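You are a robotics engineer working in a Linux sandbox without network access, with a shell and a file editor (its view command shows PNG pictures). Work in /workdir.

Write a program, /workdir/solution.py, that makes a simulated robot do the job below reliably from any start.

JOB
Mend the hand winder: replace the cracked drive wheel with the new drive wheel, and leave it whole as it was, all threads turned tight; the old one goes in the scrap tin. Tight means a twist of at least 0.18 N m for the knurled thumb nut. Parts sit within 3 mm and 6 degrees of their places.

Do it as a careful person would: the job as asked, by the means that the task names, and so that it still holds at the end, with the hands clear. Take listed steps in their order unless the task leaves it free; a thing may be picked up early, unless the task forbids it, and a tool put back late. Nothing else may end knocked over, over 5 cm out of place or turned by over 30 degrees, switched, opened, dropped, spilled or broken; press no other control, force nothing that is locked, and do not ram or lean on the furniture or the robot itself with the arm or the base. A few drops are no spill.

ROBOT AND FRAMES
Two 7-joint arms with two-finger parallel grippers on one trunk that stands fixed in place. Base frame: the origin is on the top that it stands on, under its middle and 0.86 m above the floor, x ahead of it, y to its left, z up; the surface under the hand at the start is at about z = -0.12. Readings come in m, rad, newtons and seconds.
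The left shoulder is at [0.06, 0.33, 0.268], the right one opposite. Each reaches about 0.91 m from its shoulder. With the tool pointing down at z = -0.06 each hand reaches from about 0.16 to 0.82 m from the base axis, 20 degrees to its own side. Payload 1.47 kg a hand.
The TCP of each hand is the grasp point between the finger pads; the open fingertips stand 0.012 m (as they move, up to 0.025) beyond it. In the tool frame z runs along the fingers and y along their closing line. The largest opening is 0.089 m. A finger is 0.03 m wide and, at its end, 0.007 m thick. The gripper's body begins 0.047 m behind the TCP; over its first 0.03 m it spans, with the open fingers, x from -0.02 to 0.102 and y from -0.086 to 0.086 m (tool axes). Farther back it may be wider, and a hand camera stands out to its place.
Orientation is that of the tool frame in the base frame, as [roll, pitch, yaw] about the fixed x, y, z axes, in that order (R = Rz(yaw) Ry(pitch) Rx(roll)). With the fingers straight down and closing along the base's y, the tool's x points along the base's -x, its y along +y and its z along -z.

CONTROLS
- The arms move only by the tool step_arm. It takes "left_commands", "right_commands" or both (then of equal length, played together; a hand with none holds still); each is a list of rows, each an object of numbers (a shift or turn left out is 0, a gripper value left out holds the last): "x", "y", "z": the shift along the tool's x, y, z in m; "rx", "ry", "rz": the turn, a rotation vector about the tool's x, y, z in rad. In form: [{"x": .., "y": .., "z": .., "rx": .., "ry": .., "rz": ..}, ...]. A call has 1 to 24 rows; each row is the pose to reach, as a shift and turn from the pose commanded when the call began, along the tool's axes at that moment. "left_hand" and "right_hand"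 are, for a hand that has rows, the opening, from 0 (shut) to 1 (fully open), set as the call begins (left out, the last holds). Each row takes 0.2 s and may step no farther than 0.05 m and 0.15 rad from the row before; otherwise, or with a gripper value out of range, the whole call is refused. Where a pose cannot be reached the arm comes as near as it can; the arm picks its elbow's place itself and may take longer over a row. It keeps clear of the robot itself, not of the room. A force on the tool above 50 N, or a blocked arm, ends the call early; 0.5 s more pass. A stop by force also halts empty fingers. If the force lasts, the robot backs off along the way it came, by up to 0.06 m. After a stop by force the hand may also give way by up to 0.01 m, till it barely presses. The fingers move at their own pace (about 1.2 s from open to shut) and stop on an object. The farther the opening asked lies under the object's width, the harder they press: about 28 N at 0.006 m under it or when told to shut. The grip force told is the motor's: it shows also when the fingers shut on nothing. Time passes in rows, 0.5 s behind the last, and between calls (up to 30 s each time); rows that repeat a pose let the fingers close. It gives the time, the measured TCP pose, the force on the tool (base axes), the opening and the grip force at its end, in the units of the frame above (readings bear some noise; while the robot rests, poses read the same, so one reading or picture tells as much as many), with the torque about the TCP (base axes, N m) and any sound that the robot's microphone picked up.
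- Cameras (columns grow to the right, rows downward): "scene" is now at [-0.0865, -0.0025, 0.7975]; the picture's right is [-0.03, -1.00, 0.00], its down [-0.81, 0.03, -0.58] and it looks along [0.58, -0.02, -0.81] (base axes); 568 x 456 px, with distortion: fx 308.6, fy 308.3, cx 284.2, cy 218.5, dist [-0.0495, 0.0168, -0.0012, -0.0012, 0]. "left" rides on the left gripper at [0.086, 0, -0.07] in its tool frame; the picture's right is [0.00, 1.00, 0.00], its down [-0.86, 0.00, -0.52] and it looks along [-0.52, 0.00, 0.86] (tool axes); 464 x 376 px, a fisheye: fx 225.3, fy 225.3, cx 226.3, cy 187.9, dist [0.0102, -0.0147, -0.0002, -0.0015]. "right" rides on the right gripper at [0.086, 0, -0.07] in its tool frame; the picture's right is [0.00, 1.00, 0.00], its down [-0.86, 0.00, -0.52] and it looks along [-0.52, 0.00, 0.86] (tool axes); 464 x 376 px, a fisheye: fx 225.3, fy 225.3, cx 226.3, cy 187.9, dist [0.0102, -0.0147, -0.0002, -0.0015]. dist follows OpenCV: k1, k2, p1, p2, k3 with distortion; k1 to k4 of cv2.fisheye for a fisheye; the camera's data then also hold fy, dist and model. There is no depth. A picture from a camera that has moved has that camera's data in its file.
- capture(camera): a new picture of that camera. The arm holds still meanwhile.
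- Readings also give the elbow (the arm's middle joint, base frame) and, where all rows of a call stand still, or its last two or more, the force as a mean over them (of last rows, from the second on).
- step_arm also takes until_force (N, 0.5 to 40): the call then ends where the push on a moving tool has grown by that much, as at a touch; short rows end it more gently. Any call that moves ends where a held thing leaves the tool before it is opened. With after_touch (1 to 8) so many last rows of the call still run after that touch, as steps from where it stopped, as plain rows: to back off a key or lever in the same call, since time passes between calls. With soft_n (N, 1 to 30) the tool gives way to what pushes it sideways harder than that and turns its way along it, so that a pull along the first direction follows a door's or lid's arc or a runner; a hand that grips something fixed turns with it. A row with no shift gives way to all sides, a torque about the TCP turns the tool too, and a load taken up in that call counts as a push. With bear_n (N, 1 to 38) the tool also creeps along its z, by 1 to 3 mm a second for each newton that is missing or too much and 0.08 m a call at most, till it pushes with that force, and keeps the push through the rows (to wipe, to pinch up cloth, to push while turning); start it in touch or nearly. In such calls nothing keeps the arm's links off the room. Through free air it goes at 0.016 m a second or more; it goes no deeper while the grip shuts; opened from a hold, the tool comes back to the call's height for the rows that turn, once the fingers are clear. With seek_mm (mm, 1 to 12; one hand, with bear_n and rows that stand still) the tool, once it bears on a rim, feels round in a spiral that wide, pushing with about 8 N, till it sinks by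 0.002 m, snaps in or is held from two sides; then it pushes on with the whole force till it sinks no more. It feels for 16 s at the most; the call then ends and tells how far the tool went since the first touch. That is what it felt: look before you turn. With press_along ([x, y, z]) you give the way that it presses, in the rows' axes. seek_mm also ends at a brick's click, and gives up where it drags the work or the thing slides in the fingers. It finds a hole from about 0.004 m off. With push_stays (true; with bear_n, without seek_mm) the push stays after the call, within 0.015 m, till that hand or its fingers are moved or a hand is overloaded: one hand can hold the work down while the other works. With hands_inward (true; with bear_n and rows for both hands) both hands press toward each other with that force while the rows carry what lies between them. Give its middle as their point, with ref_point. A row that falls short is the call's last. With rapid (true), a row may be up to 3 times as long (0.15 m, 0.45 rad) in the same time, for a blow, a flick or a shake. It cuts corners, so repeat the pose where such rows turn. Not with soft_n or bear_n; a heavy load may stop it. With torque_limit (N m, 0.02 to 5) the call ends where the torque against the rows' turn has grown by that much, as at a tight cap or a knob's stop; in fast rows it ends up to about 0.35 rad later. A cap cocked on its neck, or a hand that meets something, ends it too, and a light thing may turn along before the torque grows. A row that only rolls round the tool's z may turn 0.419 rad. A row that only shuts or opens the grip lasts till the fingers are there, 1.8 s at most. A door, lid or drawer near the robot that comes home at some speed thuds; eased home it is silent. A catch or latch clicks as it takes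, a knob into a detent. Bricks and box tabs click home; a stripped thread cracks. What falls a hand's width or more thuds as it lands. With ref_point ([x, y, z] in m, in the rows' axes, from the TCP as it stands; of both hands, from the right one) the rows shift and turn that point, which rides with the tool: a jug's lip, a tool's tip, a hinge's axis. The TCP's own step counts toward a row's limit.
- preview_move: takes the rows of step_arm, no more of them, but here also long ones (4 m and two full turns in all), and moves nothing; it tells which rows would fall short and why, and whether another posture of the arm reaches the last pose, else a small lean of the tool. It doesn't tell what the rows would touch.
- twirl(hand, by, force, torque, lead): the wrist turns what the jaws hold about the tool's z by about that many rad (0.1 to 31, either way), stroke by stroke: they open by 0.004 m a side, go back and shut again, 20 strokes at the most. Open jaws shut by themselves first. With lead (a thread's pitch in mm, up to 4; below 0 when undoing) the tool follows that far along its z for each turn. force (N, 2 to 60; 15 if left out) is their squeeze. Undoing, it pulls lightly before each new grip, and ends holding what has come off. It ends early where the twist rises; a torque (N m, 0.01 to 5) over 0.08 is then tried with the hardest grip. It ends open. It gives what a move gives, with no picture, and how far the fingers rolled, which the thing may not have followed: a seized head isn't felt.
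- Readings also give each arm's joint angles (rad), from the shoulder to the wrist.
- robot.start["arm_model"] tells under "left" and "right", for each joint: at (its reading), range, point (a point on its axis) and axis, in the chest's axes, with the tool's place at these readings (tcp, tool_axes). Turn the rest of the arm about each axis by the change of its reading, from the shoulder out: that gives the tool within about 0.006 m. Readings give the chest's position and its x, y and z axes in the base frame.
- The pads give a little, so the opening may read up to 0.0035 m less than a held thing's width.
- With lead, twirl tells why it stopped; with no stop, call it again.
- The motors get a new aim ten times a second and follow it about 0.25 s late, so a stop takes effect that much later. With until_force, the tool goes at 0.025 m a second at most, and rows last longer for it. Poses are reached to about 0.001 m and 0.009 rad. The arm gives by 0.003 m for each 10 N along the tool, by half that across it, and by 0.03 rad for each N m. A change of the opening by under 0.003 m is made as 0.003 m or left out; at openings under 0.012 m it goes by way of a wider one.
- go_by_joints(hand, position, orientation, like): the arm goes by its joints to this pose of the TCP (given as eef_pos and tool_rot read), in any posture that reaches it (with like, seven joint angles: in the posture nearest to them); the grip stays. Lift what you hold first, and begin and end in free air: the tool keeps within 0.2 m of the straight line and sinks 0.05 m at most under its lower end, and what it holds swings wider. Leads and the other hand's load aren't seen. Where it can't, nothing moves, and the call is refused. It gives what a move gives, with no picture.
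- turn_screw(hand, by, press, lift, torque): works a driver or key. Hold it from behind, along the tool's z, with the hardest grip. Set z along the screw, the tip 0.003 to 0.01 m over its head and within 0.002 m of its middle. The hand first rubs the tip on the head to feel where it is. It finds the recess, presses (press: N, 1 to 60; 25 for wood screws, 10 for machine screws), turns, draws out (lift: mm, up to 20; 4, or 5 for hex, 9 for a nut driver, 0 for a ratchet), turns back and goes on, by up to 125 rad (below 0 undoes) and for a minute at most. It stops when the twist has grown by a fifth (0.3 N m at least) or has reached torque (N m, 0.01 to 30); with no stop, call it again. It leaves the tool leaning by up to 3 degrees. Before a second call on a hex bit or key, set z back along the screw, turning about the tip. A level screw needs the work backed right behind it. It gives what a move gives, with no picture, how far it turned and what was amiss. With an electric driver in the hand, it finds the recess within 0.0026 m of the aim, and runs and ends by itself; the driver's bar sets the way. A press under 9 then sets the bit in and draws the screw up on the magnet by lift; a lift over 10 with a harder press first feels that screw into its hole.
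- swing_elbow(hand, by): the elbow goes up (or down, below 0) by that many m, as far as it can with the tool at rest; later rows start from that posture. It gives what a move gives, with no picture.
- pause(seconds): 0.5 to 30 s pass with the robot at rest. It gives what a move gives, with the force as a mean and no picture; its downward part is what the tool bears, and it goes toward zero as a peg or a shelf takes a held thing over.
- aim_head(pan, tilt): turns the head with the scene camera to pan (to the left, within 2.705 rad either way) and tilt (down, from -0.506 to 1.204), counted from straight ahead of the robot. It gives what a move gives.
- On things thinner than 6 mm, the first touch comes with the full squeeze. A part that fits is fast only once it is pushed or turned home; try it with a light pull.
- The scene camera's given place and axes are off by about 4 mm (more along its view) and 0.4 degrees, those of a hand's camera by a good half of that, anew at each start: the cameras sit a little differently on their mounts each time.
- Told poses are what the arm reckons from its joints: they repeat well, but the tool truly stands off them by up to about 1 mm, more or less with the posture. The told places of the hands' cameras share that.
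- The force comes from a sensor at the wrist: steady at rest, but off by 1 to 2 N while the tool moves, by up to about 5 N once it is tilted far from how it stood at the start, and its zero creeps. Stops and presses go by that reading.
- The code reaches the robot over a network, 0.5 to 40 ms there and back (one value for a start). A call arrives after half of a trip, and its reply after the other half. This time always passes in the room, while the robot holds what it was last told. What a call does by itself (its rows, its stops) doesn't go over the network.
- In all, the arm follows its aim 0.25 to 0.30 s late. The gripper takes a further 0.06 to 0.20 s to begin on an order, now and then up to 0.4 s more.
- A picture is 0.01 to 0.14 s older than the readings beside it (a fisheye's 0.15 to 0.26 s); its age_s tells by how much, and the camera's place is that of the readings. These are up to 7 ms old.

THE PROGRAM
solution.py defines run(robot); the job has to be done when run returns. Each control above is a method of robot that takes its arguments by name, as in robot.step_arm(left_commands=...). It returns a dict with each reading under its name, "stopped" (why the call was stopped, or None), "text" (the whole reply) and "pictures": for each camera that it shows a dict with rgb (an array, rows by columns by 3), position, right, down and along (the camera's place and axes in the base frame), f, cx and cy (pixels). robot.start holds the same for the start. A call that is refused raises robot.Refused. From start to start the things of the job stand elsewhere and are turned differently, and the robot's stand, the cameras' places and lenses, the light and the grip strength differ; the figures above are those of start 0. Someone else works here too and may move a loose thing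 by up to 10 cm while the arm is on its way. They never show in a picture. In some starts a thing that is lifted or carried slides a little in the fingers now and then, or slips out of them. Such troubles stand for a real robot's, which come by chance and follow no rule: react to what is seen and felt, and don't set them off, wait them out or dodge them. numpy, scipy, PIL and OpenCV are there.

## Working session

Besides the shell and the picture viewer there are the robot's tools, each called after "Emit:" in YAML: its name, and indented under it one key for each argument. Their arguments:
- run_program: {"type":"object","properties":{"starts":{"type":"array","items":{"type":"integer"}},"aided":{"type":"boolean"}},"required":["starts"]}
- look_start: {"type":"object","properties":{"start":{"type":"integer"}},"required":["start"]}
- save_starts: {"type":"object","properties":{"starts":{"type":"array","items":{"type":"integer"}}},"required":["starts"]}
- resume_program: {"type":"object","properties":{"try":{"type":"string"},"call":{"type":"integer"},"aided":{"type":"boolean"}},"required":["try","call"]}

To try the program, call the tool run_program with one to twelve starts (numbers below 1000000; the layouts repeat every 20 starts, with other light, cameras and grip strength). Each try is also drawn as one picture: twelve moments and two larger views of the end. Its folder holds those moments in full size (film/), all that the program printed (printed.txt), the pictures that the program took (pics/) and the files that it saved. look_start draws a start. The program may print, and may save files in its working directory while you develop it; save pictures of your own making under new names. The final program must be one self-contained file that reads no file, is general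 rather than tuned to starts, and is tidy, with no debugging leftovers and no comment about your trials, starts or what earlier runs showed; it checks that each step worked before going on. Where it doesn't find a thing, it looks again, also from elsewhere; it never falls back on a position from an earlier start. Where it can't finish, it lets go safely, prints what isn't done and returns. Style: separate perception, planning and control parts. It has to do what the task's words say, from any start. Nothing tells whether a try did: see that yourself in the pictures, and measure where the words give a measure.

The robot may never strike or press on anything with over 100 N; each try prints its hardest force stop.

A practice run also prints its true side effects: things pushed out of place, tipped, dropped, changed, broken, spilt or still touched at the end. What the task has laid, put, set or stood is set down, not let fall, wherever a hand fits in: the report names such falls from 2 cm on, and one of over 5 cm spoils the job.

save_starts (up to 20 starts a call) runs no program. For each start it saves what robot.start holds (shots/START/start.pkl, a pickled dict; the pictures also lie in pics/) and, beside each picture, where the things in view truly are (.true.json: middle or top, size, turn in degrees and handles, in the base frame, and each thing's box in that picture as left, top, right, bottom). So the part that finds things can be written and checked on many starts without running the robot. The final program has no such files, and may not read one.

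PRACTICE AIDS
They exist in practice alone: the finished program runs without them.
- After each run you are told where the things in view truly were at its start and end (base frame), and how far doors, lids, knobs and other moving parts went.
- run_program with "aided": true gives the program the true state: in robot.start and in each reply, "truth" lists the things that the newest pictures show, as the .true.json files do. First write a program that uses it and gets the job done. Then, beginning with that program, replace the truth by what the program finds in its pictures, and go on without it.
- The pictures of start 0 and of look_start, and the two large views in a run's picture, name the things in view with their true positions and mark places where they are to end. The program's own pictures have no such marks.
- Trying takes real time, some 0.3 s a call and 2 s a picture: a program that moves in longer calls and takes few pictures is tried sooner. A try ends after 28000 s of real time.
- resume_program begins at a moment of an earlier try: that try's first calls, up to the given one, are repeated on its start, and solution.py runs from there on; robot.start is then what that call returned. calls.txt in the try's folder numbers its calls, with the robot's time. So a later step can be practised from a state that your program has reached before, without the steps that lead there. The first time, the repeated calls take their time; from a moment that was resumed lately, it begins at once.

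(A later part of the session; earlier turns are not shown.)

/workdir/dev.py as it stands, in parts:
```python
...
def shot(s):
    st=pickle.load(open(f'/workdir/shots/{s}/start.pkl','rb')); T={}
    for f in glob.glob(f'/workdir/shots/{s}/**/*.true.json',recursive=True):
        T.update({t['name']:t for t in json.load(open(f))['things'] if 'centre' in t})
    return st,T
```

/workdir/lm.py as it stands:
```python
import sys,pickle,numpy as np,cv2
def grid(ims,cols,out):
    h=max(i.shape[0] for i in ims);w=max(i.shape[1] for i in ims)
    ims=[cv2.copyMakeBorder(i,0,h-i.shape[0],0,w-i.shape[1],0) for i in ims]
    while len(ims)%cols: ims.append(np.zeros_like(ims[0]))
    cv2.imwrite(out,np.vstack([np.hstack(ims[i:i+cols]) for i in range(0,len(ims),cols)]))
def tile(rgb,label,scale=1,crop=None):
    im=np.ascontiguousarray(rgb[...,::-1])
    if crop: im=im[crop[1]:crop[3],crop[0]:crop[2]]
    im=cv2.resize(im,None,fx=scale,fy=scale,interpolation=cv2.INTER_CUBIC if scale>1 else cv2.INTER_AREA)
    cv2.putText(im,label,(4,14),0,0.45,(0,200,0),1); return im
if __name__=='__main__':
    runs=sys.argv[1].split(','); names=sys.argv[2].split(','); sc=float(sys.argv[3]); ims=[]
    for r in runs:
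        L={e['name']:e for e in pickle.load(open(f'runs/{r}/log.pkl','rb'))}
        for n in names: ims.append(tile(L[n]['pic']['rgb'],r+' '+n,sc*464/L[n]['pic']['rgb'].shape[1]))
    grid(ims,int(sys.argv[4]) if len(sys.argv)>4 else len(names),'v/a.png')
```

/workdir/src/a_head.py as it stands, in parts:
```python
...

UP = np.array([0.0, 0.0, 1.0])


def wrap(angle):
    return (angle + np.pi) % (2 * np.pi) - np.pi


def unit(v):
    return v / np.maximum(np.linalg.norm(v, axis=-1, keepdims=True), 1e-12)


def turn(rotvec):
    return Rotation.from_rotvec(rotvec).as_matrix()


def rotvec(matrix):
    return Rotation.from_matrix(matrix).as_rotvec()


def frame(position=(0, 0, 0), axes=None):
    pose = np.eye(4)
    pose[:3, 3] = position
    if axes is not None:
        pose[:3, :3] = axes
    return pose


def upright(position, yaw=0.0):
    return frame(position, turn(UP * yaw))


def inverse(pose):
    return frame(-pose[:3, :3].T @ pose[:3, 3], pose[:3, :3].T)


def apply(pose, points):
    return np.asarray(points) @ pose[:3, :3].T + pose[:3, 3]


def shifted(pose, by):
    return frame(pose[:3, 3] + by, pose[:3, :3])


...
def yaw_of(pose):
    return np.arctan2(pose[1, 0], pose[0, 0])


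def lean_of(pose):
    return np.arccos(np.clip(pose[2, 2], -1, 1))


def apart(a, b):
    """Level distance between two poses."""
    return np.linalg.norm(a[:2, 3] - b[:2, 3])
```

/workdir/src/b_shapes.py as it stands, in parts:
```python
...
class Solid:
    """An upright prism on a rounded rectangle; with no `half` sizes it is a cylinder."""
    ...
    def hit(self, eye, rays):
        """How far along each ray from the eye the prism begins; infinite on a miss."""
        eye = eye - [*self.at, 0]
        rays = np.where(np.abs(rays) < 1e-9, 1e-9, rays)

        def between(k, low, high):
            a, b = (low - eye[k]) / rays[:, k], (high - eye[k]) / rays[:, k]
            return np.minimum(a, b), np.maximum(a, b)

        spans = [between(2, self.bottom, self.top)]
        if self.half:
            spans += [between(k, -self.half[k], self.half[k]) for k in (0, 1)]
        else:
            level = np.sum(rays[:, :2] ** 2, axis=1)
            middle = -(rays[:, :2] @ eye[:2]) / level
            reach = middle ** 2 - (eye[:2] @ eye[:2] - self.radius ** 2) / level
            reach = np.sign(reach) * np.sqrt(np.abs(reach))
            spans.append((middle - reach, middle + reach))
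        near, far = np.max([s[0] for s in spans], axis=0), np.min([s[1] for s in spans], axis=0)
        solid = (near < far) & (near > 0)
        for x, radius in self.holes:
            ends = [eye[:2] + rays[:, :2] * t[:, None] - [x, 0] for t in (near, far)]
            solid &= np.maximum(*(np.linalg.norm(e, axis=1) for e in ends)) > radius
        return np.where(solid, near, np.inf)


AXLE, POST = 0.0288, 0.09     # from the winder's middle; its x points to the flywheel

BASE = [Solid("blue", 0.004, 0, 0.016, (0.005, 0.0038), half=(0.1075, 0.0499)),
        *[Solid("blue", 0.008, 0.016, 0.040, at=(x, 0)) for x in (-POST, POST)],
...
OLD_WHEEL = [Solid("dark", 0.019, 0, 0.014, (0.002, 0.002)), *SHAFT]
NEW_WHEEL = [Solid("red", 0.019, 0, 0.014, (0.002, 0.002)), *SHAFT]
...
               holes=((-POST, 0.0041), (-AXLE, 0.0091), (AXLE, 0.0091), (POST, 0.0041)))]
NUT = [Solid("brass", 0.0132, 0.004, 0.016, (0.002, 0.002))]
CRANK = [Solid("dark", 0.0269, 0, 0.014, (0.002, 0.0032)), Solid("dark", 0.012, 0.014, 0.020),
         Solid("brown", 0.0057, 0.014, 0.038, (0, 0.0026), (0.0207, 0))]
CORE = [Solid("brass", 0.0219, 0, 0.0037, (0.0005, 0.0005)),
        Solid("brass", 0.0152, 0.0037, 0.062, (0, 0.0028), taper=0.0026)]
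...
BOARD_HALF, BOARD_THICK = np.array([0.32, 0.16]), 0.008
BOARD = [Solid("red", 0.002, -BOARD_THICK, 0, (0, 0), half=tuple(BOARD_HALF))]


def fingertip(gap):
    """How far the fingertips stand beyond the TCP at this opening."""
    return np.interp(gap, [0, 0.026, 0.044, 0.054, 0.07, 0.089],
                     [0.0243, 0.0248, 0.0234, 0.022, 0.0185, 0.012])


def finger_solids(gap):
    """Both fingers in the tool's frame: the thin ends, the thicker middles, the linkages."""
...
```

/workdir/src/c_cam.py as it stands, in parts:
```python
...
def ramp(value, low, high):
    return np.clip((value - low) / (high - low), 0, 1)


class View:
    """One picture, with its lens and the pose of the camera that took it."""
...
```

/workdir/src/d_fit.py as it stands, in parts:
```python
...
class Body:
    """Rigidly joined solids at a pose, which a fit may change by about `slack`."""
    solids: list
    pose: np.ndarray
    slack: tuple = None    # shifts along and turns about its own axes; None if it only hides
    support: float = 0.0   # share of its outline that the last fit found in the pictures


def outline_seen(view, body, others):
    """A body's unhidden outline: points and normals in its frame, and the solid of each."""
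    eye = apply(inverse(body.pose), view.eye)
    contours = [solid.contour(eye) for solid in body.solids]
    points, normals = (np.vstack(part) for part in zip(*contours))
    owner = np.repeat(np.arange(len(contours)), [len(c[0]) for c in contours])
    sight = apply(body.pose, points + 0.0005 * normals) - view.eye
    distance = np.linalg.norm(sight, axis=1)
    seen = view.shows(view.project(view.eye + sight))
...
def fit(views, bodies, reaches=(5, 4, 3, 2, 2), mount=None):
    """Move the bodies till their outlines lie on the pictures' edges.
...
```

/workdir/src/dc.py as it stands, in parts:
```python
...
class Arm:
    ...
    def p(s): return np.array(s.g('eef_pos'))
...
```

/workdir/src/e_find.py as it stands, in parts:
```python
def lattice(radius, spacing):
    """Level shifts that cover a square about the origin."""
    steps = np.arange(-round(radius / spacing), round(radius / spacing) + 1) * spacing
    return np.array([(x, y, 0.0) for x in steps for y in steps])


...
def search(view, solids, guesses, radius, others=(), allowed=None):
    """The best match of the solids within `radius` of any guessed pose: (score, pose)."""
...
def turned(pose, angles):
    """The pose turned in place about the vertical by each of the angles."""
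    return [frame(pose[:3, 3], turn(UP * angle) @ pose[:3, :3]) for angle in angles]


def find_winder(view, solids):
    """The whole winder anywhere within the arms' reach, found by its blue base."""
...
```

```bash
cd /workdir; python3 - <<'E'
s=open('src/b_shapes.py').read()
s=s.replace('''TIN = [Solid("grey", 0.012, 0, 0.027, (0, 0), half=(0.055, 0.055)),
       Solid("grey", 0.012, 0.027, 0.028, (0, 0), half=(0.055, 0.055))]
BOARD_HALF, BOARD_THICK = np.array([0.32, 0.16]), 0.008
BOARD = [Solid("red", 0.002, -BOARD_THICK, 0, (0, 0), half=tuple(BOARD_HALF))]
''','''TIN = [Solid("grey", 0.012, 0.026, 0.028, (0, 0), half=(0.054, 0.054))]
TIN_FLOOR = 0.004
BOARD_HALF, BOARD_THICK = np.array([0.32, 0.16]), 0.008
BOARD = [Solid("grey", 0.002, -0.0001, 0, (0, 0), half=(0.3125, 0.1525))]    # inside its red border


@dataclass(eq=False)
class Part:
    """A part of the winder: how it is made and taken, and where it is now."""
    name: str
    solids: list
    seat: np.ndarray           # its pose in the winder's frame
    width: float               # between the fingers
    tips: float                # how far above its foot the fingertips take it
    rim: float                 # how far above its seat it meets what it goes on
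    slim: bool = False         # it can be taken with a leaning hand
    keeps_turn: bool = True    # it has to go back turned as it was
    seated: bool = True
    pose: np.ndarray = None
    in_hand: np.ndarray = None    # its pose in the tool's frame while it is held

    @property
    def height(self):
        return max(s.top for s in self.solids)

    def on_seat(self):
        """Its solids in the winder's frame."""
        x, y, z = self.seat[:3, 3]
        return [replace(s, bottom=s.bottom + z, top=s.top + z, at=(s.at[0] + x, s.at[1] + y))
                for s in self.solids]


def winder_parts():
    drive = dict(seat=frame((-AXLE, 0, 0.018)), width=0.016, tips=0.025, rim=0.027, slim=True,
                 keeps_turn=False)
    nut = dict(solids=NUT, width=0.026, tips=0.003, rim=0.009, keeps_turn=False)
    return dict(
        core=Part("winding core", CORE, frame((-AXLE, 0, 0.050)), 0.029, 0.024, 0.020, slim=True),
        crank=Part("hand crank", CRANK, frame((AXLE, 0, 0.050)), 0.054, 0.002, 0.015),
        nut_a=Part("thumb nut by the crank", seat=frame((POST, 0, 0.048)), **nut),
        nut_b=Part("thumb nut by the core", seat=frame((-POST, 0, 0.048)), **nut),
        plate=Part("bridge plate", PLATE, frame((0, 0, 0.040)), 0.044, 0.001, 0.030),
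        old=Part("cracked drive wheel", OLD_WHEEL, **drive),
        new=Part("new drive wheel", NEW_WHEEL, seated=False, **drive))
''')
s=s.replace('''        return np.where(solid, near, np.inf)
''','''        return np.where(solid, near, np.inf)

    def beside(self, points):
        """How far each point lies outside the prism's footprint."""
        straight = np.array(self.half) - self.radius if self.half else 0
        outside = np.maximum(np.abs(points[..., :2] - self.at) - straight, 0)
        return np.maximum(np.linalg.norm(outside, axis=-1) - self.radius, 0)
''')
open('src/b_shapes.py','w').write(s)
s=open('src/a_head.py').read()
s=s.replace('''UP = np.array([0.0, 0.0, 1.0])
''','''UP = np.array([0.0, 0.0, 1.0])


class Trouble(Exception):
    """A step did not work out."""
''')
open('src/a_head.py','w').write(s)
s=open('src/d_fit.py').read()
s=s.replace('''    support: float = 0.0   # share of its outline that the last fit found in the pictures
''','''    support: float = 0.0   # share of its outline that the last fit found in the pictures

    @property
    def top(self):
        return max(apply(self.pose, [*s.at, z])[2] for s in self.solids for z in (s.bottom, s.top))

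    def beside(self, points):
        """How far each point lies outside the body's footprint."""
        local = apply(inverse(self.pose), points)
        return np.min([solid.beside(local) for solid in self.solids], axis=0)
''')
open('src/d_fit.py','w').write(s)
E
cat > src/f_bench.py <<'E'


def circle(count):
    return np.arange(count) * 2 * np.pi / count


STANDING = (0.004, 0.004, 0, 0, 0, 0.08)      # slack of a thing that stands on a known level
PLAY = (0.0007, 0.0007, 0, 0, 0, 0.005)       # slack of a part on its seat
LEANING = (0.004, 0.004, 0.003, 0.2, 0.2, 0)  # slack of a wheel that hangs over an edge


class Bench:
    """What is known of the things on the bench, kept up to date from pictures."""

    def __init__(self):
        self.parts = winder_parts()
        self.winder = self.board = self.tin = None

    @property
    def level(self):
        return self.winder[2, 3]

    def seated_parts(self):
        return [p for p in self.parts.values() if p.seated]

    def winder_solids(self):
        return BASE + [s for p in self.seated_parts() for s in p.on_seat()]

    def loose_bodies(self, but=None):
        bodies = [Body(p.solids, p.pose) for p in self.parts.values()
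                  if p is not but and not p.seated and p.pose is not None]
        return bodies + ([] if self.tin is None or but is TIN else [Body(TIN, self.tin)])

    def bodies(self, but=None):
        """All that is known to stand on the bench or to be held, but for one thing."""
        return [Body(BASE, self.winder), *self.loose_bodies(but),
                *[Body(p.solids, p.pose) for p in self.seated_parts() if p is not but]]

    def move_winder(self, pose):
        self.winder = pose
        for part in self.seated_parts():
            part.pose = pose @ part.seat

    def off_board(self, points):
        """How far each point lies outside the board's edge; below 0 inside it."""
        return np.max(np.abs(apply(inverse(self.board), points)[..., :2]) - BOARD_HALF, axis=-1)

    def spot_winder(self, view):
        """Find the winder roughly, from afar."""
        score, pose = find_winder(view, self.winder_solids())
        if score > 0.45:
            self.move_winder(pose)
        return score > 0.45

    def range_winder(self, view):
        """Find the winder's place and height with a hand's camera."""
        solids = self.winder_solids()
        guesses = [guess for z in np.arange(-0.06, 0.061, 0.02)
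                   for guess in turned(shifted(self.winder, z * UP), (-0.05, 0, 0.05))]
        body = Body(solids, search(view, solids, guesses, 0.05)[1], (0.01, 0.01, 0.02, 0, 0, 0.1))
        fit([view], [body])
        if body.support > 0.6:
            self.move_winder(body.pose)
        return body.support > 0.6

    def calibrate(self, views):
        """The error of a hand camera's mount, from views of the winder all round; or None."""
        if not self.see_winder(views[0]):
            return None
        mount, body = np.zeros(6), Body(self.winder_solids(), self.winder, STANDING)
        fit(views, [body], (8, 6, 5, 4, 3, 2, 2), mount)
        self.move_winder(body.pose)
        return mount if body.support > 0.65 else None

    def see_winder(self, view):
        """Update the winder and the parts on it; False if the picture doesn't show it."""
        solids, others = self.winder_solids(), self.loose_bodies()
        for angles, radius in (((-0.04, 0, 0.04), 0.008), (circle(60), 0.12)):
            score, pose = search(view, solids, turned(self.winder, angles), radius, others)
            whole = Body(solids, pose, STANDING)
            fit([view], [whole, *others])
            if whole.support > 0.55 and score > 0.3:
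                base = Body(BASE, whole.pose, PLAY)
                seated = [Body(p.solids, whole.pose @ p.seat, PLAY) for p in self.seated_parts()]
                fit([view], [base, *seated, *others], (2, 2))
                self.winder = base.pose
                for part, body in zip(self.seated_parts(), seated):
                    part.pose = body.pose
                return True
        return False

    def height_over_seat(self, view, part):
        """How far a part stands above its seat; None if it isn't seen about there."""
        others, seat = self.bodies(part), self.winder @ part.seat
        guesses = [shifted(seat, z * UP) for z in np.arange(0, part.rim + 0.002, 0.002)]
        score, pose = search(view, part.solids, guesses, 0.001, others)
        body = Body(part.solids, pose, (0.0005, 0.0005, 0.003, 0, 0, 0.05))
        fit([view], [body, *others], (3, 2, 2))
        return body.pose[2, 3] - seat[2, 3] if body.support > 0.45 and score > 0.3 else None

    def vacant(self, others):
        """A test for places on or near the board that none of the other things takes up."""
        def test(points):
            clear = np.min([body.beside(points) for body in others], axis=0) > 0.008
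            return clear & (self.off_board(points) < 0.1)
        return test

    def see_layout(self, view):
        """Find the board, the tin and the new wheel in a head picture of the known winder."""
        solids = self.winder_solids()
        winder = Body(solids, search(view, solids, [self.winder], 0.03)[1], STANDING)
        fit([view], [winder], (2, 2, 2))
        view.pose = shifted(view.pose, self.winder[:3, 3] - winder.pose[:3, 3])
        board = Body(BOARD, search(view, BOARD, turned(self.winder, circle(120)[:60]), 0.07)[1],
                     (0.02, 0.02, 0, 0, 0, 0.05))
        fit([view], [board], (4, 3, 2, 2))
        if board.support < 0.45:
            return False
        self.board = board.pose
        return self.spot_tin(view) & self.spot_part(view, self.parts["new"])

    def spot_tin(self, view):
        others = self.bodies(TIN)
        score, pose = search(view, TIN, turned(self.board, circle(36)[:9]), 0.4, others,
                             lambda points: self.vacant(others)(points) & (self.off_board(points) < 0))
        if score > 0.6:
            self.tin = pose
        return score > 0.6

    def see_tin(self, view):
        others = self.bodies(TIN)
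        for angles, radius in (((-0.1, 0, 0.1), 0.015), (circle(48)[:12], 0.13)):
            score, pose = search(view, TIN, turned(self.tin, angles), radius, others,
                                 self.vacant([Body(BASE, self.winder)]))
            body = Body(TIN, pose, STANDING)
            fit([view], [body, *others])
            if score > 0.55 and body.support > 0.65:
                self.tin = body.pose
                return True
        return False

    def stances(self, part, pose):
        """The ways in which a part may stand upright on the board at a pose's place."""
        standing = upright([*pose[:2, 3], self.level], yaw_of(pose))
        if part.solids is PLATE:
            return turned(standing, circle(60)[:30] - np.pi / 2)
        return turned(standing, circle(16)) if part.solids is CRANK else [standing]

    def spot_part(self, view, part):
        """Find a loose part roughly, anywhere about the board, in a head picture."""
        others = self.bodies(part)
        centre = self.board if part.pose is None else frame(self.board[:3, 3], part.pose[:3, :3])
        score, pose = search(view, part.solids, self.stances(part, centre), 0.42, others,
                             self.vacant(others))
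        if score > 0.3:
            part.pose = pose
        return score > 0.3

    def see_part(self, view, part):
        """Update a loose part's pose; False if the picture doesn't show it."""
        others = self.bodies(part)
        for guesses, radius in (([part.pose], 0.015), (self.stances(part, part.pose), 0.13)):
            score, pose = search(view, part.solids, guesses, radius, others, self.vacant(others))
            body = Body(part.solids, pose, STANDING)
            if abs(self.off_board(pose[:3, 3])) < 0.03 and part.slim:
                body = self.over_the_edge(view, body, others)
            fit([view], [body, *others])
            if score > 0.3 and body.support > 0.5:
                part.pose = body.pose
                return True
        return False

    def over_the_edge(self, view, body, others):
        """A part near the board's edge, where it may lean or stand on the table."""
        place = body.pose[:3, 3]
        outward = unit(np.array([self.off_board(place + 0.001 * axis) - self.off_board(place)
                                 for axis in np.eye(3)]))
        guesses = [upright([*place[:2], self.level - drop]) for drop in (0, BOARD_THICK)]
        guesses += [frame([*place[:2], self.level - 0.002], turn(np.cross(UP, outward) * lean))
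                    for lean in (0.22, 0.33, 0.44)]
        pose = search(view, body.solids, guesses, 0.02, others)[1]
        return Body(body.solids, pose, LEANING if lean_of(pose) > 0.1 else STANDING)

    def see_held(self, view, part, sink):
        """A held part as the picture shows it, with `sink` as the slack of its height."""
        expected = view.tool @ part.in_hand
        body = Body(part.solids, expected, (0.002, 0.002, sink, 0.02, 0.02, 0.1))
        fit([view], [body], (6, 5, 4, 3, 2, 2))
        return body
E
cat > src/g_plan.py <<'E'


# ======================================================================================
# Planning
# ======================================================================================

FINGERS_DOWN = np.diag([1.0, -1.0, -1.0])
WRIST = 0.247          # from the TCP back to the wrist
ROOM_A_SIDE = 0.010    # between an open finger and the part


def hand_down(position, yaw, pitch=0.0):
    """A tool pose with its camera toward `yaw`; `pitch` lifts the camera's side."""
    return frame(position, turn(UP * yaw) @ FINGERS_DOWN @ turn([0, pitch, 0]))


def wrist_from(shoulder, tool):
    return tool[:3, 3] - WRIST * tool[:3, 2] - shoulder


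def bearing(shoulder, tool):
    out = wrist_from(shoulder, tool)
    return np.arctan2(out[1], out[0])


def roll_at(shoulder, tool):
    """How far the hand's camera is turned from straight away from the shoulder."""
    return wrap(yaw_of(tool) - bearing(shoulder, tool))


def strain(shoulder, tool):
    """How awkward a tool pose is for the arm; infinite if it is out of reach."""
    out = wrist_from(shoulder, tool)
    distance, roll = np.linalg.norm(out[:2]), abs(roll_at(shoulder, tool))
    stretch = np.hypot(distance - 0.076, out[2])
    if stretch > 0.635 or distance < 0.19 or roll > 2.6:
        return np.inf
    lean = np.arccos(np.clip(-tool[2, 2], -1, 1))
    return (4 * ramp(stretch, 0.56, 0.635) ** 2 + 4 * ramp(distance, 0.3, 0.19) ** 2
            + 0.6 * (roll / 2.6) ** 4 + 2 * lean)


def hand_underside(gap):
    """Points on the faces of the hand that look down, in the tool's frame."""
    boxes = [(s.at, s.half, s.top - 0.001) for s in finger_solids(gap)]
    boxes.append(((0.041, 0), (0.061, 0.086), -0.047))
    return np.array([(at[0] + x, at[1] + y, z) for at, half, z in boxes
                     for x in np.linspace(-half[0], half[0], int(half[0] / 0.006) + 2)
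                     for y in np.linspace(-half[1], half[1], int(half[1] / 0.006) + 2)])


def crowding(bench, obstacles, hand):
    """How near points of a hand come to things or to what stands beyond the board."""
    nearest = 1.0
    for body in obstacles:
        if np.linalg.norm(hand.mean(axis=0) - body.pose[:3, 3]) < 0.3:
            local = apply(inverse(body.pose), hand)
            for solid in body.solids:
                above = np.maximum(local[:, 2] - solid.top, 0)
                nearest = min(nearest, np.hypot(solid.beside(local), 4 * above).min())
    if nearest < 0.003:
        return np.inf
    return 5 * ramp(nearest, 0.015, 0) ** 2 + 15 * max(bench.off_board(hand).max(), 0)


def grips(part):
    """Tool poses, in the part's frame, in which the fingers can take it."""
    reach = fingertip(part.width) - 0.01
    for yaw in circle(2 if part.solids is PLATE else 24):
        for pitch in (0, 0.2, 0.4, 0.6) if part.slim else (0,):
            pads = hand_down((0, 0, part.tips + 0.01), yaw, pitch)
            yield shifted(pads, -reach * pads[:3, 2])


def hand_cost(bench, shoulder, part, tool, obstacles):
    cost = strain(shoulder, tool)
    if np.isfinite(cost):
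        cost += crowding(bench, obstacles, apply(tool, hand_underside(part.width + 2 * ROOM_A_SIDE)))
    return cost


def seat_poses(bench, part):
    seat = bench.winder @ part.seat
    return [seat] if part.keeps_turn else turned(seat, circle(24))


def best_pose(bench, shoulder, part, grip, poses, obstacles=None):
    """Of several poses for a held part, the easiest for the hand: (cost, pose)."""
    obstacles = bench.bodies(part) if obstacles is None else obstacles
    costs = [hand_cost(bench, shoulder, part, pose @ grip, obstacles)
             + 0.1 * abs(np.sin(yaw_of(pose @ grip) - yaw_of(bench.winder))) for pose in poses]
    return min(costs), poses[int(np.argmin(costs))]


def best_grip(bench, shoulder, part, targets=()):
    """The easiest grip that suits a part where it is and at one of its targets: (cost, grip)."""
    options = sorted(((best_pose(bench, shoulder, part, grip, [part.pose])[0], k, grip)
                      for k, grip in enumerate(grips(part))), key=lambda option: option[:2])
    best = np.inf, None
    for cost, _, grip in options:
        if cost < best[0]:
            cost += best_pose(bench, shoulder, part, grip, targets)[0] if targets else 0
            best = (cost, grip) if cost < best[0] else best
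    return best


def footprint(part):
    return np.vstack([np.c_[s.outline()[0][::4], np.zeros(len(s.outline()[0][::4]))]
                      for s in part.solids])


def free_spot(bench, shoulder, part, grip, reserved=()):
    """A pose on the board at which a part held in this grip can be set down; or None."""
    obstacles = bench.bodies(part) + list(reserved)
    outline = footprint(part)
    places = apply(bench.board, lattice(BOARD_HALF[0], 0.02))
    places = places[bench.off_board(places) < -0.03]
    places[:, 2] = bench.level
    options = []
    for k, angle in enumerate(circle(4)):
        axes = upright((0, 0, 0), yaw_of(bench.winder) + angle)
        points = apply(axes, outline) + places[:, None]
        room = np.min([body.beside(points) for body in obstacles], axis=(0, 2))
        inside = -bench.off_board(points).max(axis=1)
        for place, a, b in zip(places, room, inside):
            if a > 0.02 and b > 0.012:
                pose = shifted(axes, place)
                cost = (4 * ramp(a, 0.055, 0.02) ** 2 + ramp(b, 0.04, 0.012) + 0.2 * (k > 0)
                        + 2 * apart(pose, bench.winder))
                options.append((cost + strain(shoulder, pose @ grip), cost, pose))
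    best = np.inf, None
    for least, cost, pose in sorted(options, key=lambda option: option[0]):
        if least < best[0]:
            cost += hand_cost(bench, shoulder, part, pose @ grip, obstacles)
            best = (cost, pose) if cost < best[0] else best
    return best[1]


def safe_height(bench, tool, held=None):
    """The TCP's height at which the hand, and what it holds, passes over all things."""
    below = fingertip(0) + 0.016 * np.hypot(*tool[:2, 2])
    if held is not None:
        foot = apply(tool @ held.in_hand, footprint(held))[:, 2].min()
        below = max(below, tool[2, 3] - foot)
    return max(body.top for body in bench.bodies(held)) + 0.012 + below


def turning_place(bench, start, end):
    """A place between two poses at which the hand can swing round over the board."""
    middle = apply(inverse(bench.board), (start[:3, 3] + end[:3, 3]) / 2)
    middle[:2] = np.clip(middle[:2], 0.12 - BOARD_HALF, BOARD_HALF - 0.12)
    return apply(bench.board, middle)


def straight(start, end, step, swing=None):
    """Rows from one pose to another; `swing` tells which way round the vertical they turn."""
    swing = wrap(yaw_of(end) - yaw_of(start)) if swing is None else swing
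    rest = rotvec(start[:3, :3].T @ turn(-swing * UP) @ end[:3, :3])
    shift = end[:3, 3] - start[:3, 3]
    count = int(max(np.linalg.norm(shift) / step, (abs(swing) + np.linalg.norm(rest)) / 0.14)) + 1
    return [frame(start[:3, 3] + shift * t, turn(swing * t * UP) @ start[:3, :3] @ turn(rest * t))
            for t in np.arange(1, count + 1) / count]
E
cat > t9.py <<'E'
exec(open('dev.py').read())
import time
SH={'left':np.array([0.06,0.33,0.268]),'right':np.array([0.06,-0.33,0.268])}
ims=[]
for s in (map(int,sys.argv[1:]) if len(sys.argv)>1 else range(20)):
    st,T=shot(s); v=View(st['pictures']['scene']); t=time.time()
    B=Bench(); ok=B.spot_winder(v); z=T['winder base']['foot_top_z'][0]
    W=upright([*T['winder base']['centre'][:2],z],np.pi/2*np.sign(z)); e=(B.winder[:3,3]-W[:3,3])*1e3 if ok else None
    B.move_winder(W); ok2=B.see_layout(v); new=B.parts['new']
    print(s,ok,np.round(e),ok2,np.round((B.board[:2,3]-T['mending board']['centre'][:2])*1e3),np.round((B.tin[:2,3]-T['scrap tin']['centre'][:2])*1e3),None if new.pose is None else np.round((new.pose[:2,3]-T['drive wheel']['centre'][:2])*1e3),round(time.time()-t,1),flush=True)
    pickle.dump((B.winder,B.board,B.tin,new.pose),open(f'v/lay{s}.pkl','wb'))
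E
python3 t9.py
```

```text
0 True [ 4.  5. -3.] True [-0.  1.] [-3. -2.] [-246. -561.] 11.1
1 True [ 1.  9. -0.] True [0. 1.] [-5.  1.] [2. 4.] 11.6
2 True [ 0.  1. -1.] True [ 0. -1.] [2. 1.] [ 1. -0.] 17.9
3 True [ 6. -0.  3.] True [-0.  1.] [ 2. -2.] [ 1. -2.] 7.7
4 True [-3. -2. 10.] True [-1. -0.] [-4.  1.] [ 0. -1.] 8.7
5 True [16.  4. -7.] True [1. 2.] [-0.  3.] [-1.  2.] 13.0
6 True [-2.  6. -2.] True [ 1. -2.] [2. 3.] [ 1. -1.] 19.4
7 True [-4.  7. 14.] True [-1.  6.] [ 1. -4.] [-2. -5.] 14.3
8 True [-1. 15.  0.] True [-1.  1.] [1. 2.] [-0. -1.] 8.6
9 True [1. 2. 0.] True [ 1. -1.] [-1.  1.] [412. 213.] 16.6
10 True [-9.  5. -1.] True [ 0. -1.] [ 3. -0.] [ 0. -2.] 18.2
11 True [4. 1. 4.] True [1. 1.] [-5.  0.] [1. 4.] 10.5
12 True [12.  7.  3.] True [-0.  1.] [-1. -3.] [2. 0.] 8.4
13 True [ 2. -1.  2.] True [ 0. -1.] [ 0. -1.] [404. 222.] 17.5
14 True [-7. -2. 16.] True [-1. -0.] [-3. -3.] [6. 3.] 7.7
15 True [-7.  9.  7.] True [1. 1.] [-2.  3.] [-1.  1.] 10.4
16 True [-6. -4.  4.] True [-1. -1.] [-5. -2.] [3. 2.] 8.6
17 True [10.  1. -4.] True [0. 1.] [-0.  2.] [-3.  1.] 13.6
18 True [3. 1. 2.] True [-0.  1.] [-4.  1.] [-1.  1.] 16.4
19 True [ 5. 10.  5.] True [-0. -0.] [-6. -0.] [ 2. -1.] 10.7
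```

```bash
cd /workdir; ls; wc -l src/*.py; cat src/a_head.py src/b_shapes.py
```

```text
ba.py
dev.py
exp1.py
exp2.py
exp3.py
exp4.py
exp5.py
exp6.py
exp7.py
exp8.py
explib.py
geo0.py
lm.py
mont.py
pics
runs
shots
solution.py
src
start0
summ.py
summ.txt
t1.py
t2.py
t3.py
t4.py
t5.py
t6.py
t7.py
t8.py
t9.py
v
   79 src/a_head.py
  174 src/b_shapes.py
  110 src/c_cam.py
  116 src/d_fit.py
  126 src/dc.py
   71 src/e_find.py
  189 src/f_bench.py
  162 src/g_plan.py
 1027 total
"""Mend the hand winder: swap its cracked drive wheel for the new one.

The winder comes apart in the reverse of its leaflet's order (core, crank, thumb nuts,
bridge plate, drive wheel) and goes together again in the leaflet's order.  The file has
five parts: shapes, perception, planning, control and the job itself.  Units are m, rad,
N and s; a pose is a 4 x 4 matrix in the base frame unless its name says otherwise.
"""
from dataclasses import dataclass, replace
from functools import cached_property

import cv2
import numpy as np
from scipy import ndimage
from scipy.spatial.transform import Rotation

UP = np.array([0.0, 0.0, 1.0])


class Trouble(Exception):
    """A step did not work out."""


def wrap(angle):
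    return (angle + np.pi) % (2 * np.pi) - np.pi


def unit(v):
    return v / np.maximum(np.linalg.norm(v, axis=-1, keepdims=True), 1e-12)


def turn(rotvec):
    return Rotation.from_rotvec(rotvec).as_matrix()


def rotvec(matrix):
    return Rotation.from_matrix(matrix).as_rotvec()


def frame(position=(0, 0, 0), axes=None):
    pose = np.eye(4)
    pose[:3, 3] = position
    if axes is not None:
        pose[:3, :3] = axes
    return pose


def upright(position, yaw=0.0):
    return frame(position, turn(UP * yaw))


def inverse(pose):
    return frame(-pose[:3, :3].T @ pose[:3, 3], pose[:3, :3].T)


def apply(pose, points):
    return np.asarray(points) @ pose[:3, :3].T + pose[:3, 3]


def shifted(pose, by):
    return frame(pose[:3, 3] + by, pose[:3, :3])


def nudged(pose, step, axes):
    """The pose shifted by step[:3] and turned in place by step[3:], in another pose's axes."""
    shift, spin = step.reshape(2, 3) @ axes[:3, :3].T
    return frame(pose[:3, 3] + shift, turn(spin) @ pose[:3, :3])


def yaw_of(pose):
    return np.arctan2(pose[1, 0], pose[0, 0])


def lean_of(pose):
    return np.arccos(np.clip(pose[2, 2], -1, 1))


def apart(a, b):
    """Level distance between two poses."""
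    return np.linalg.norm(a[:2, 3] - b[:2, 3])


# ======================================================================================
# Shapes
# ======================================================================================

@dataclass
class Solid:
    """An upright prism on a rounded rectangle; with no `half` sizes it is a cylinder."""
    colour: str
    radius: float
    bottom: float
    top: float
    fillets: tuple = (0.0, 0.001)   # radii of its lower and upper edge
    at: tuple = (0.0, 0.0)
    half: tuple = None
    holes: tuple = ()               # (x, radius) of round holes on the prism's middle line
    taper: float = 0.0              # how much smaller the radius is at the top

    def outline(self):
        """Points round the prism and its holes, each with the normal of its wall."""
        straight = np.array(self.half) - self.radius if self.half else np.zeros(2)
        count = int(np.clip(self.radius / 0.0012, 4, 18)) * 4
        angles = (np.arange(count) + 0.5) * 2 * np.pi / count
        normals = [np.c_[np.cos(angles), np.sin(angles)]]
        points = [normals[0] * self.radius + np.sign(normals[0]) * straight]
        for k in (0, 1) if self.half else ():
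            n = max(2, round(straight[1 - k] / 0.0015))
            for side in (-1, 1):
                wall, run = np.eye(2)[k] * side, np.eye(2)[1 - k] * straight[1 - k]
                points.append(wall * self.half[k] + np.outer(np.linspace(-1, 1, n), run))
                normals.append(np.tile(wall, (n, 1)))
        for x, radius in self.holes:
            points.append([x, 0] + normals[0] * radius)
            normals.append(-normals[0])
        return np.vstack(points) + self.at, np.vstack(normals)

    def contour(self, eye):
        """Where the prism's surface turns away from the eye: points and outward normals."""
        xy, wall = self.outline()
        facing = np.sum(wall * (eye[:2] - xy), axis=1) > 0
        wall = np.c_[wall, np.zeros(len(wall))]
        points, normals = [], []
        for z, way, fillet, inset in ((self.bottom, -1, self.fillets[0], 0),
                                      (self.top, 1, self.fillets[1], self.taper)):
            on = facing != (way * (eye[2] - z) > 0)
            rim = np.c_[xy[on], np.full(on.sum(), z)] - inset * wall[on]
            between = wall[on] + way * UP
            out = unit(np.cross(np.cross(UP, wall[on]), rim - eye))
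            out *= np.sign(np.sum(out * between, axis=1, keepdims=True))
            points.append(rim + fillet * (out - between))
            normals.append(out)
        to_eye = eye[:2] - self.at
        if not self.half and np.linalg.norm(to_eye) > 1.1 * self.radius:
            zs = np.arange(self.bottom + self.fillets[0], self.top - self.fillets[1], 0.0015)
            radii = np.interp(zs, [self.bottom, self.top], [self.radius, self.radius - self.taper])
            for side in (-1, 1):
                a = np.arctan2(*to_eye[::-1]) + side * np.arccos(self.radius / np.linalg.norm(to_eye))
                out = np.array([np.cos(a), np.sin(a), 0])
                points.append([*self.at, 0] + np.outer(radii, out) + np.outer(zs, UP))
                normals.append(np.tile(out, (len(zs), 1)))
        return np.vstack(points), np.vstack(normals)

    def hit(self, eye, rays):
        """How far along each ray from the eye the prism begins; infinite on a miss."""
        eye = eye - [*self.at, 0]
        rays = np.where(np.abs(rays) < 1e-9, 1e-9, rays)

        def between(k, low, high):
            a, b = (low - eye[k]) / rays[:, k], (high - eye[k]) / rays[:, k]
            return np.minimum(a, b), np.maximum(a, b)

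        spans = [between(2, self.bottom, self.top)]
        if self.half:
            spans += [between(k, -self.half[k], self.half[k]) for k in (0, 1)]
        else:
            level = np.sum(rays[:, :2] ** 2, axis=1)
            middle = -(rays[:, :2] @ eye[:2]) / level
            reach = middle ** 2 - (eye[:2] @ eye[:2] - self.radius ** 2) / level
            reach = np.sign(reach) * np.sqrt(np.abs(reach))
            spans.append((middle - reach, middle + reach))
        near, far = np.max([s[0] for s in spans], axis=0), np.min([s[1] for s in spans], axis=0)
        solid = (near < far) & (near > 0)
        for x, radius in self.holes:
            ends = [eye[:2] + rays[:, :2] * t[:, None] - [x, 0] for t in (near, far)]
            solid &= np.maximum(*(np.linalg.norm(e, axis=1) for e in ends)) > radius
        return np.where(solid, near, np.inf)

    def beside(self, points):
        """How far each point lies outside the prism's footprint."""
        straight = np.array(self.half) - self.radius if self.half else 0
        outside = np.maximum(np.abs(points[..., :2] - self.at) - straight, 0)
        return np.maximum(np.linalg.norm(outside, axis=-1) - self.radius, 0)


AXLE, POST = 0.0288, 0.09     # from the winder's middle; its x points to the flywheel

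BASE = [Solid("blue", 0.004, 0, 0.016, (0.005, 0.0038), half=(0.1075, 0.0499)),
        *[Solid("blue", 0.008, 0.016, 0.040, at=(x, 0)) for x in (-POST, POST)],
        *[Solid("grey", 0.003, 0.040, 0.057, at=(x, 0)) for x in (-POST, POST)],
        Solid("grey", 0.0108, 0.016, 0.018, (0, 0), (-AXLE, 0)),
        Solid("grey", 0.004, 0.018, 0.045, (0, 0.002), (-AXLE, 0)),
        Solid("grey", 0.0379, 0.030, 0.032, (0.001, 0.001), (AXLE, 0)),
        Solid("grey", 0.0078, 0.032, 0.065, (0, 0.003), (AXLE, 0))]
SHAFT = [Solid("brass", 0.012, 0.014, 0.0145, (0, 0)), Solid("brass", 0.0081, 0.0145, 0.052, (0, 0.004))]
OLD_WHEEL = [Solid("dark", 0.019, 0, 0.014, (0.002, 0.002)), *SHAFT]
NEW_WHEEL = [Solid("red", 0.019, 0, 0.014, (0.002, 0.002)), *SHAFT]
PLATE = [Solid("grey", 0.012, 0, 0.008, (0, 0), half=(0.105, 0.022),
               holes=((-POST, 0.0041), (-AXLE, 0.0091), (AXLE, 0.0091), (POST, 0.0041)))]
NUT = [Solid("brass", 0.0132, 0.004, 0.016, (0.002, 0.002))]
CRANK = [Solid("dark", 0.0269, 0, 0.014, (0.002, 0.0032)), Solid("dark", 0.012, 0.014, 0.020),
         Solid("brown", 0.0057, 0.014, 0.038, (0, 0.0026), (0.0207, 0))]
CORE = [Solid("brass", 0.0219, 0, 0.0037, (0.0005, 0.0005)),
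        Solid("brass", 0.0152, 0.0037, 0.062, (0, 0.0028), taper=0.0026)]
TIN = [Solid("grey", 0.012, 0.026, 0.028, (0, 0), half=(0.054, 0.054))]
TIN_FLOOR = 0.004
BOARD_HALF, BOARD_THICK = np.array([0.32, 0.16]), 0.008
BOARD = [Solid("grey", 0.002, -0.0001, 0, (0, 0), half=(0.3125, 0.1525))]    # inside its red border


@dataclass(eq=False)
class Part:
    """A part of the winder: how it is made and taken, and where it is now."""
    name: str
    solids: list
    seat: np.ndarray           # its pose in the winder's frame
    width: float               # between the fingers
    tips: float                # how far above its foot the fingertips take it
    rim: float                 # how far above its seat it meets what it goes on
    slim: bool = False         # it can be taken with a leaning hand
    keeps_turn: bool = True    # it has to go back turned as it was
    seated: bool = True
    pose: np.ndarray = None
    in_hand: np.ndarray = None    # its pose in the tool's frame while it is held

    @property
    def height(self):
        return max(s.top for s in self.solids)

    def on_seat(self):
        """Its solids in the winder's frame."""
        x, y, z = self.seat[:3, 3]
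        return [replace(s, bottom=s.bottom + z, top=s.top + z, at=(s.at[0] + x, s.at[1] + y))
                for s in self.solids]


def winder_parts():
    drive = dict(seat=frame((-AXLE, 0, 0.018)), width=0.016, tips=0.025, rim=0.027, slim=True,
                 keeps_turn=False)
    nut = dict(solids=NUT, width=0.026, tips=0.003, rim=0.009, keeps_turn=False)
    return dict(
        core=Part("winding core", CORE, frame((-AXLE, 0, 0.050)), 0.029, 0.024, 0.020, slim=True),
        crank=Part("hand crank", CRANK, frame((AXLE, 0, 0.050)), 0.054, 0.002, 0.015),
        nut_a=Part("thumb nut by the crank", seat=frame((POST, 0, 0.048)), **nut),
        nut_b=Part("thumb nut by the core", seat=frame((-POST, 0, 0.048)), **nut),
        plate=Part("bridge plate", PLATE, frame((0, 0, 0.040)), 0.044, 0.001, 0.030),
        old=Part("cracked drive wheel", OLD_WHEEL, **drive),
        new=Part("new drive wheel", NEW_WHEEL, seated=False, **drive))


def fingertip(gap):
    """How far the fingertips stand beyond the TCP at this opening."""
    return np.interp(gap, [0, 0.026, 0.044, 0.054, 0.07, 0.089],
                     [0.0243, 0.0248, 0.0234, 0.022, 0.0185, 0.012])


def finger_solids(gap):
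    """Both fingers in the tool's frame: the thin ends, the thicker middles, the linkages."""
    tip = fingertip(gap)
    return [Solid("dark", 0.001, back, front, at=(0, side * (gap + thick - 0.002) / 2),
                  half=(0.016, thick / 2))
            for side in (-1, 1)
            for thick, back, front in ((0.010, tip - 0.02, tip + 0.001),
                                       (0.017, tip - 0.04, tip - 0.016), (0.05, -0.07, tip - 0.038))]
```

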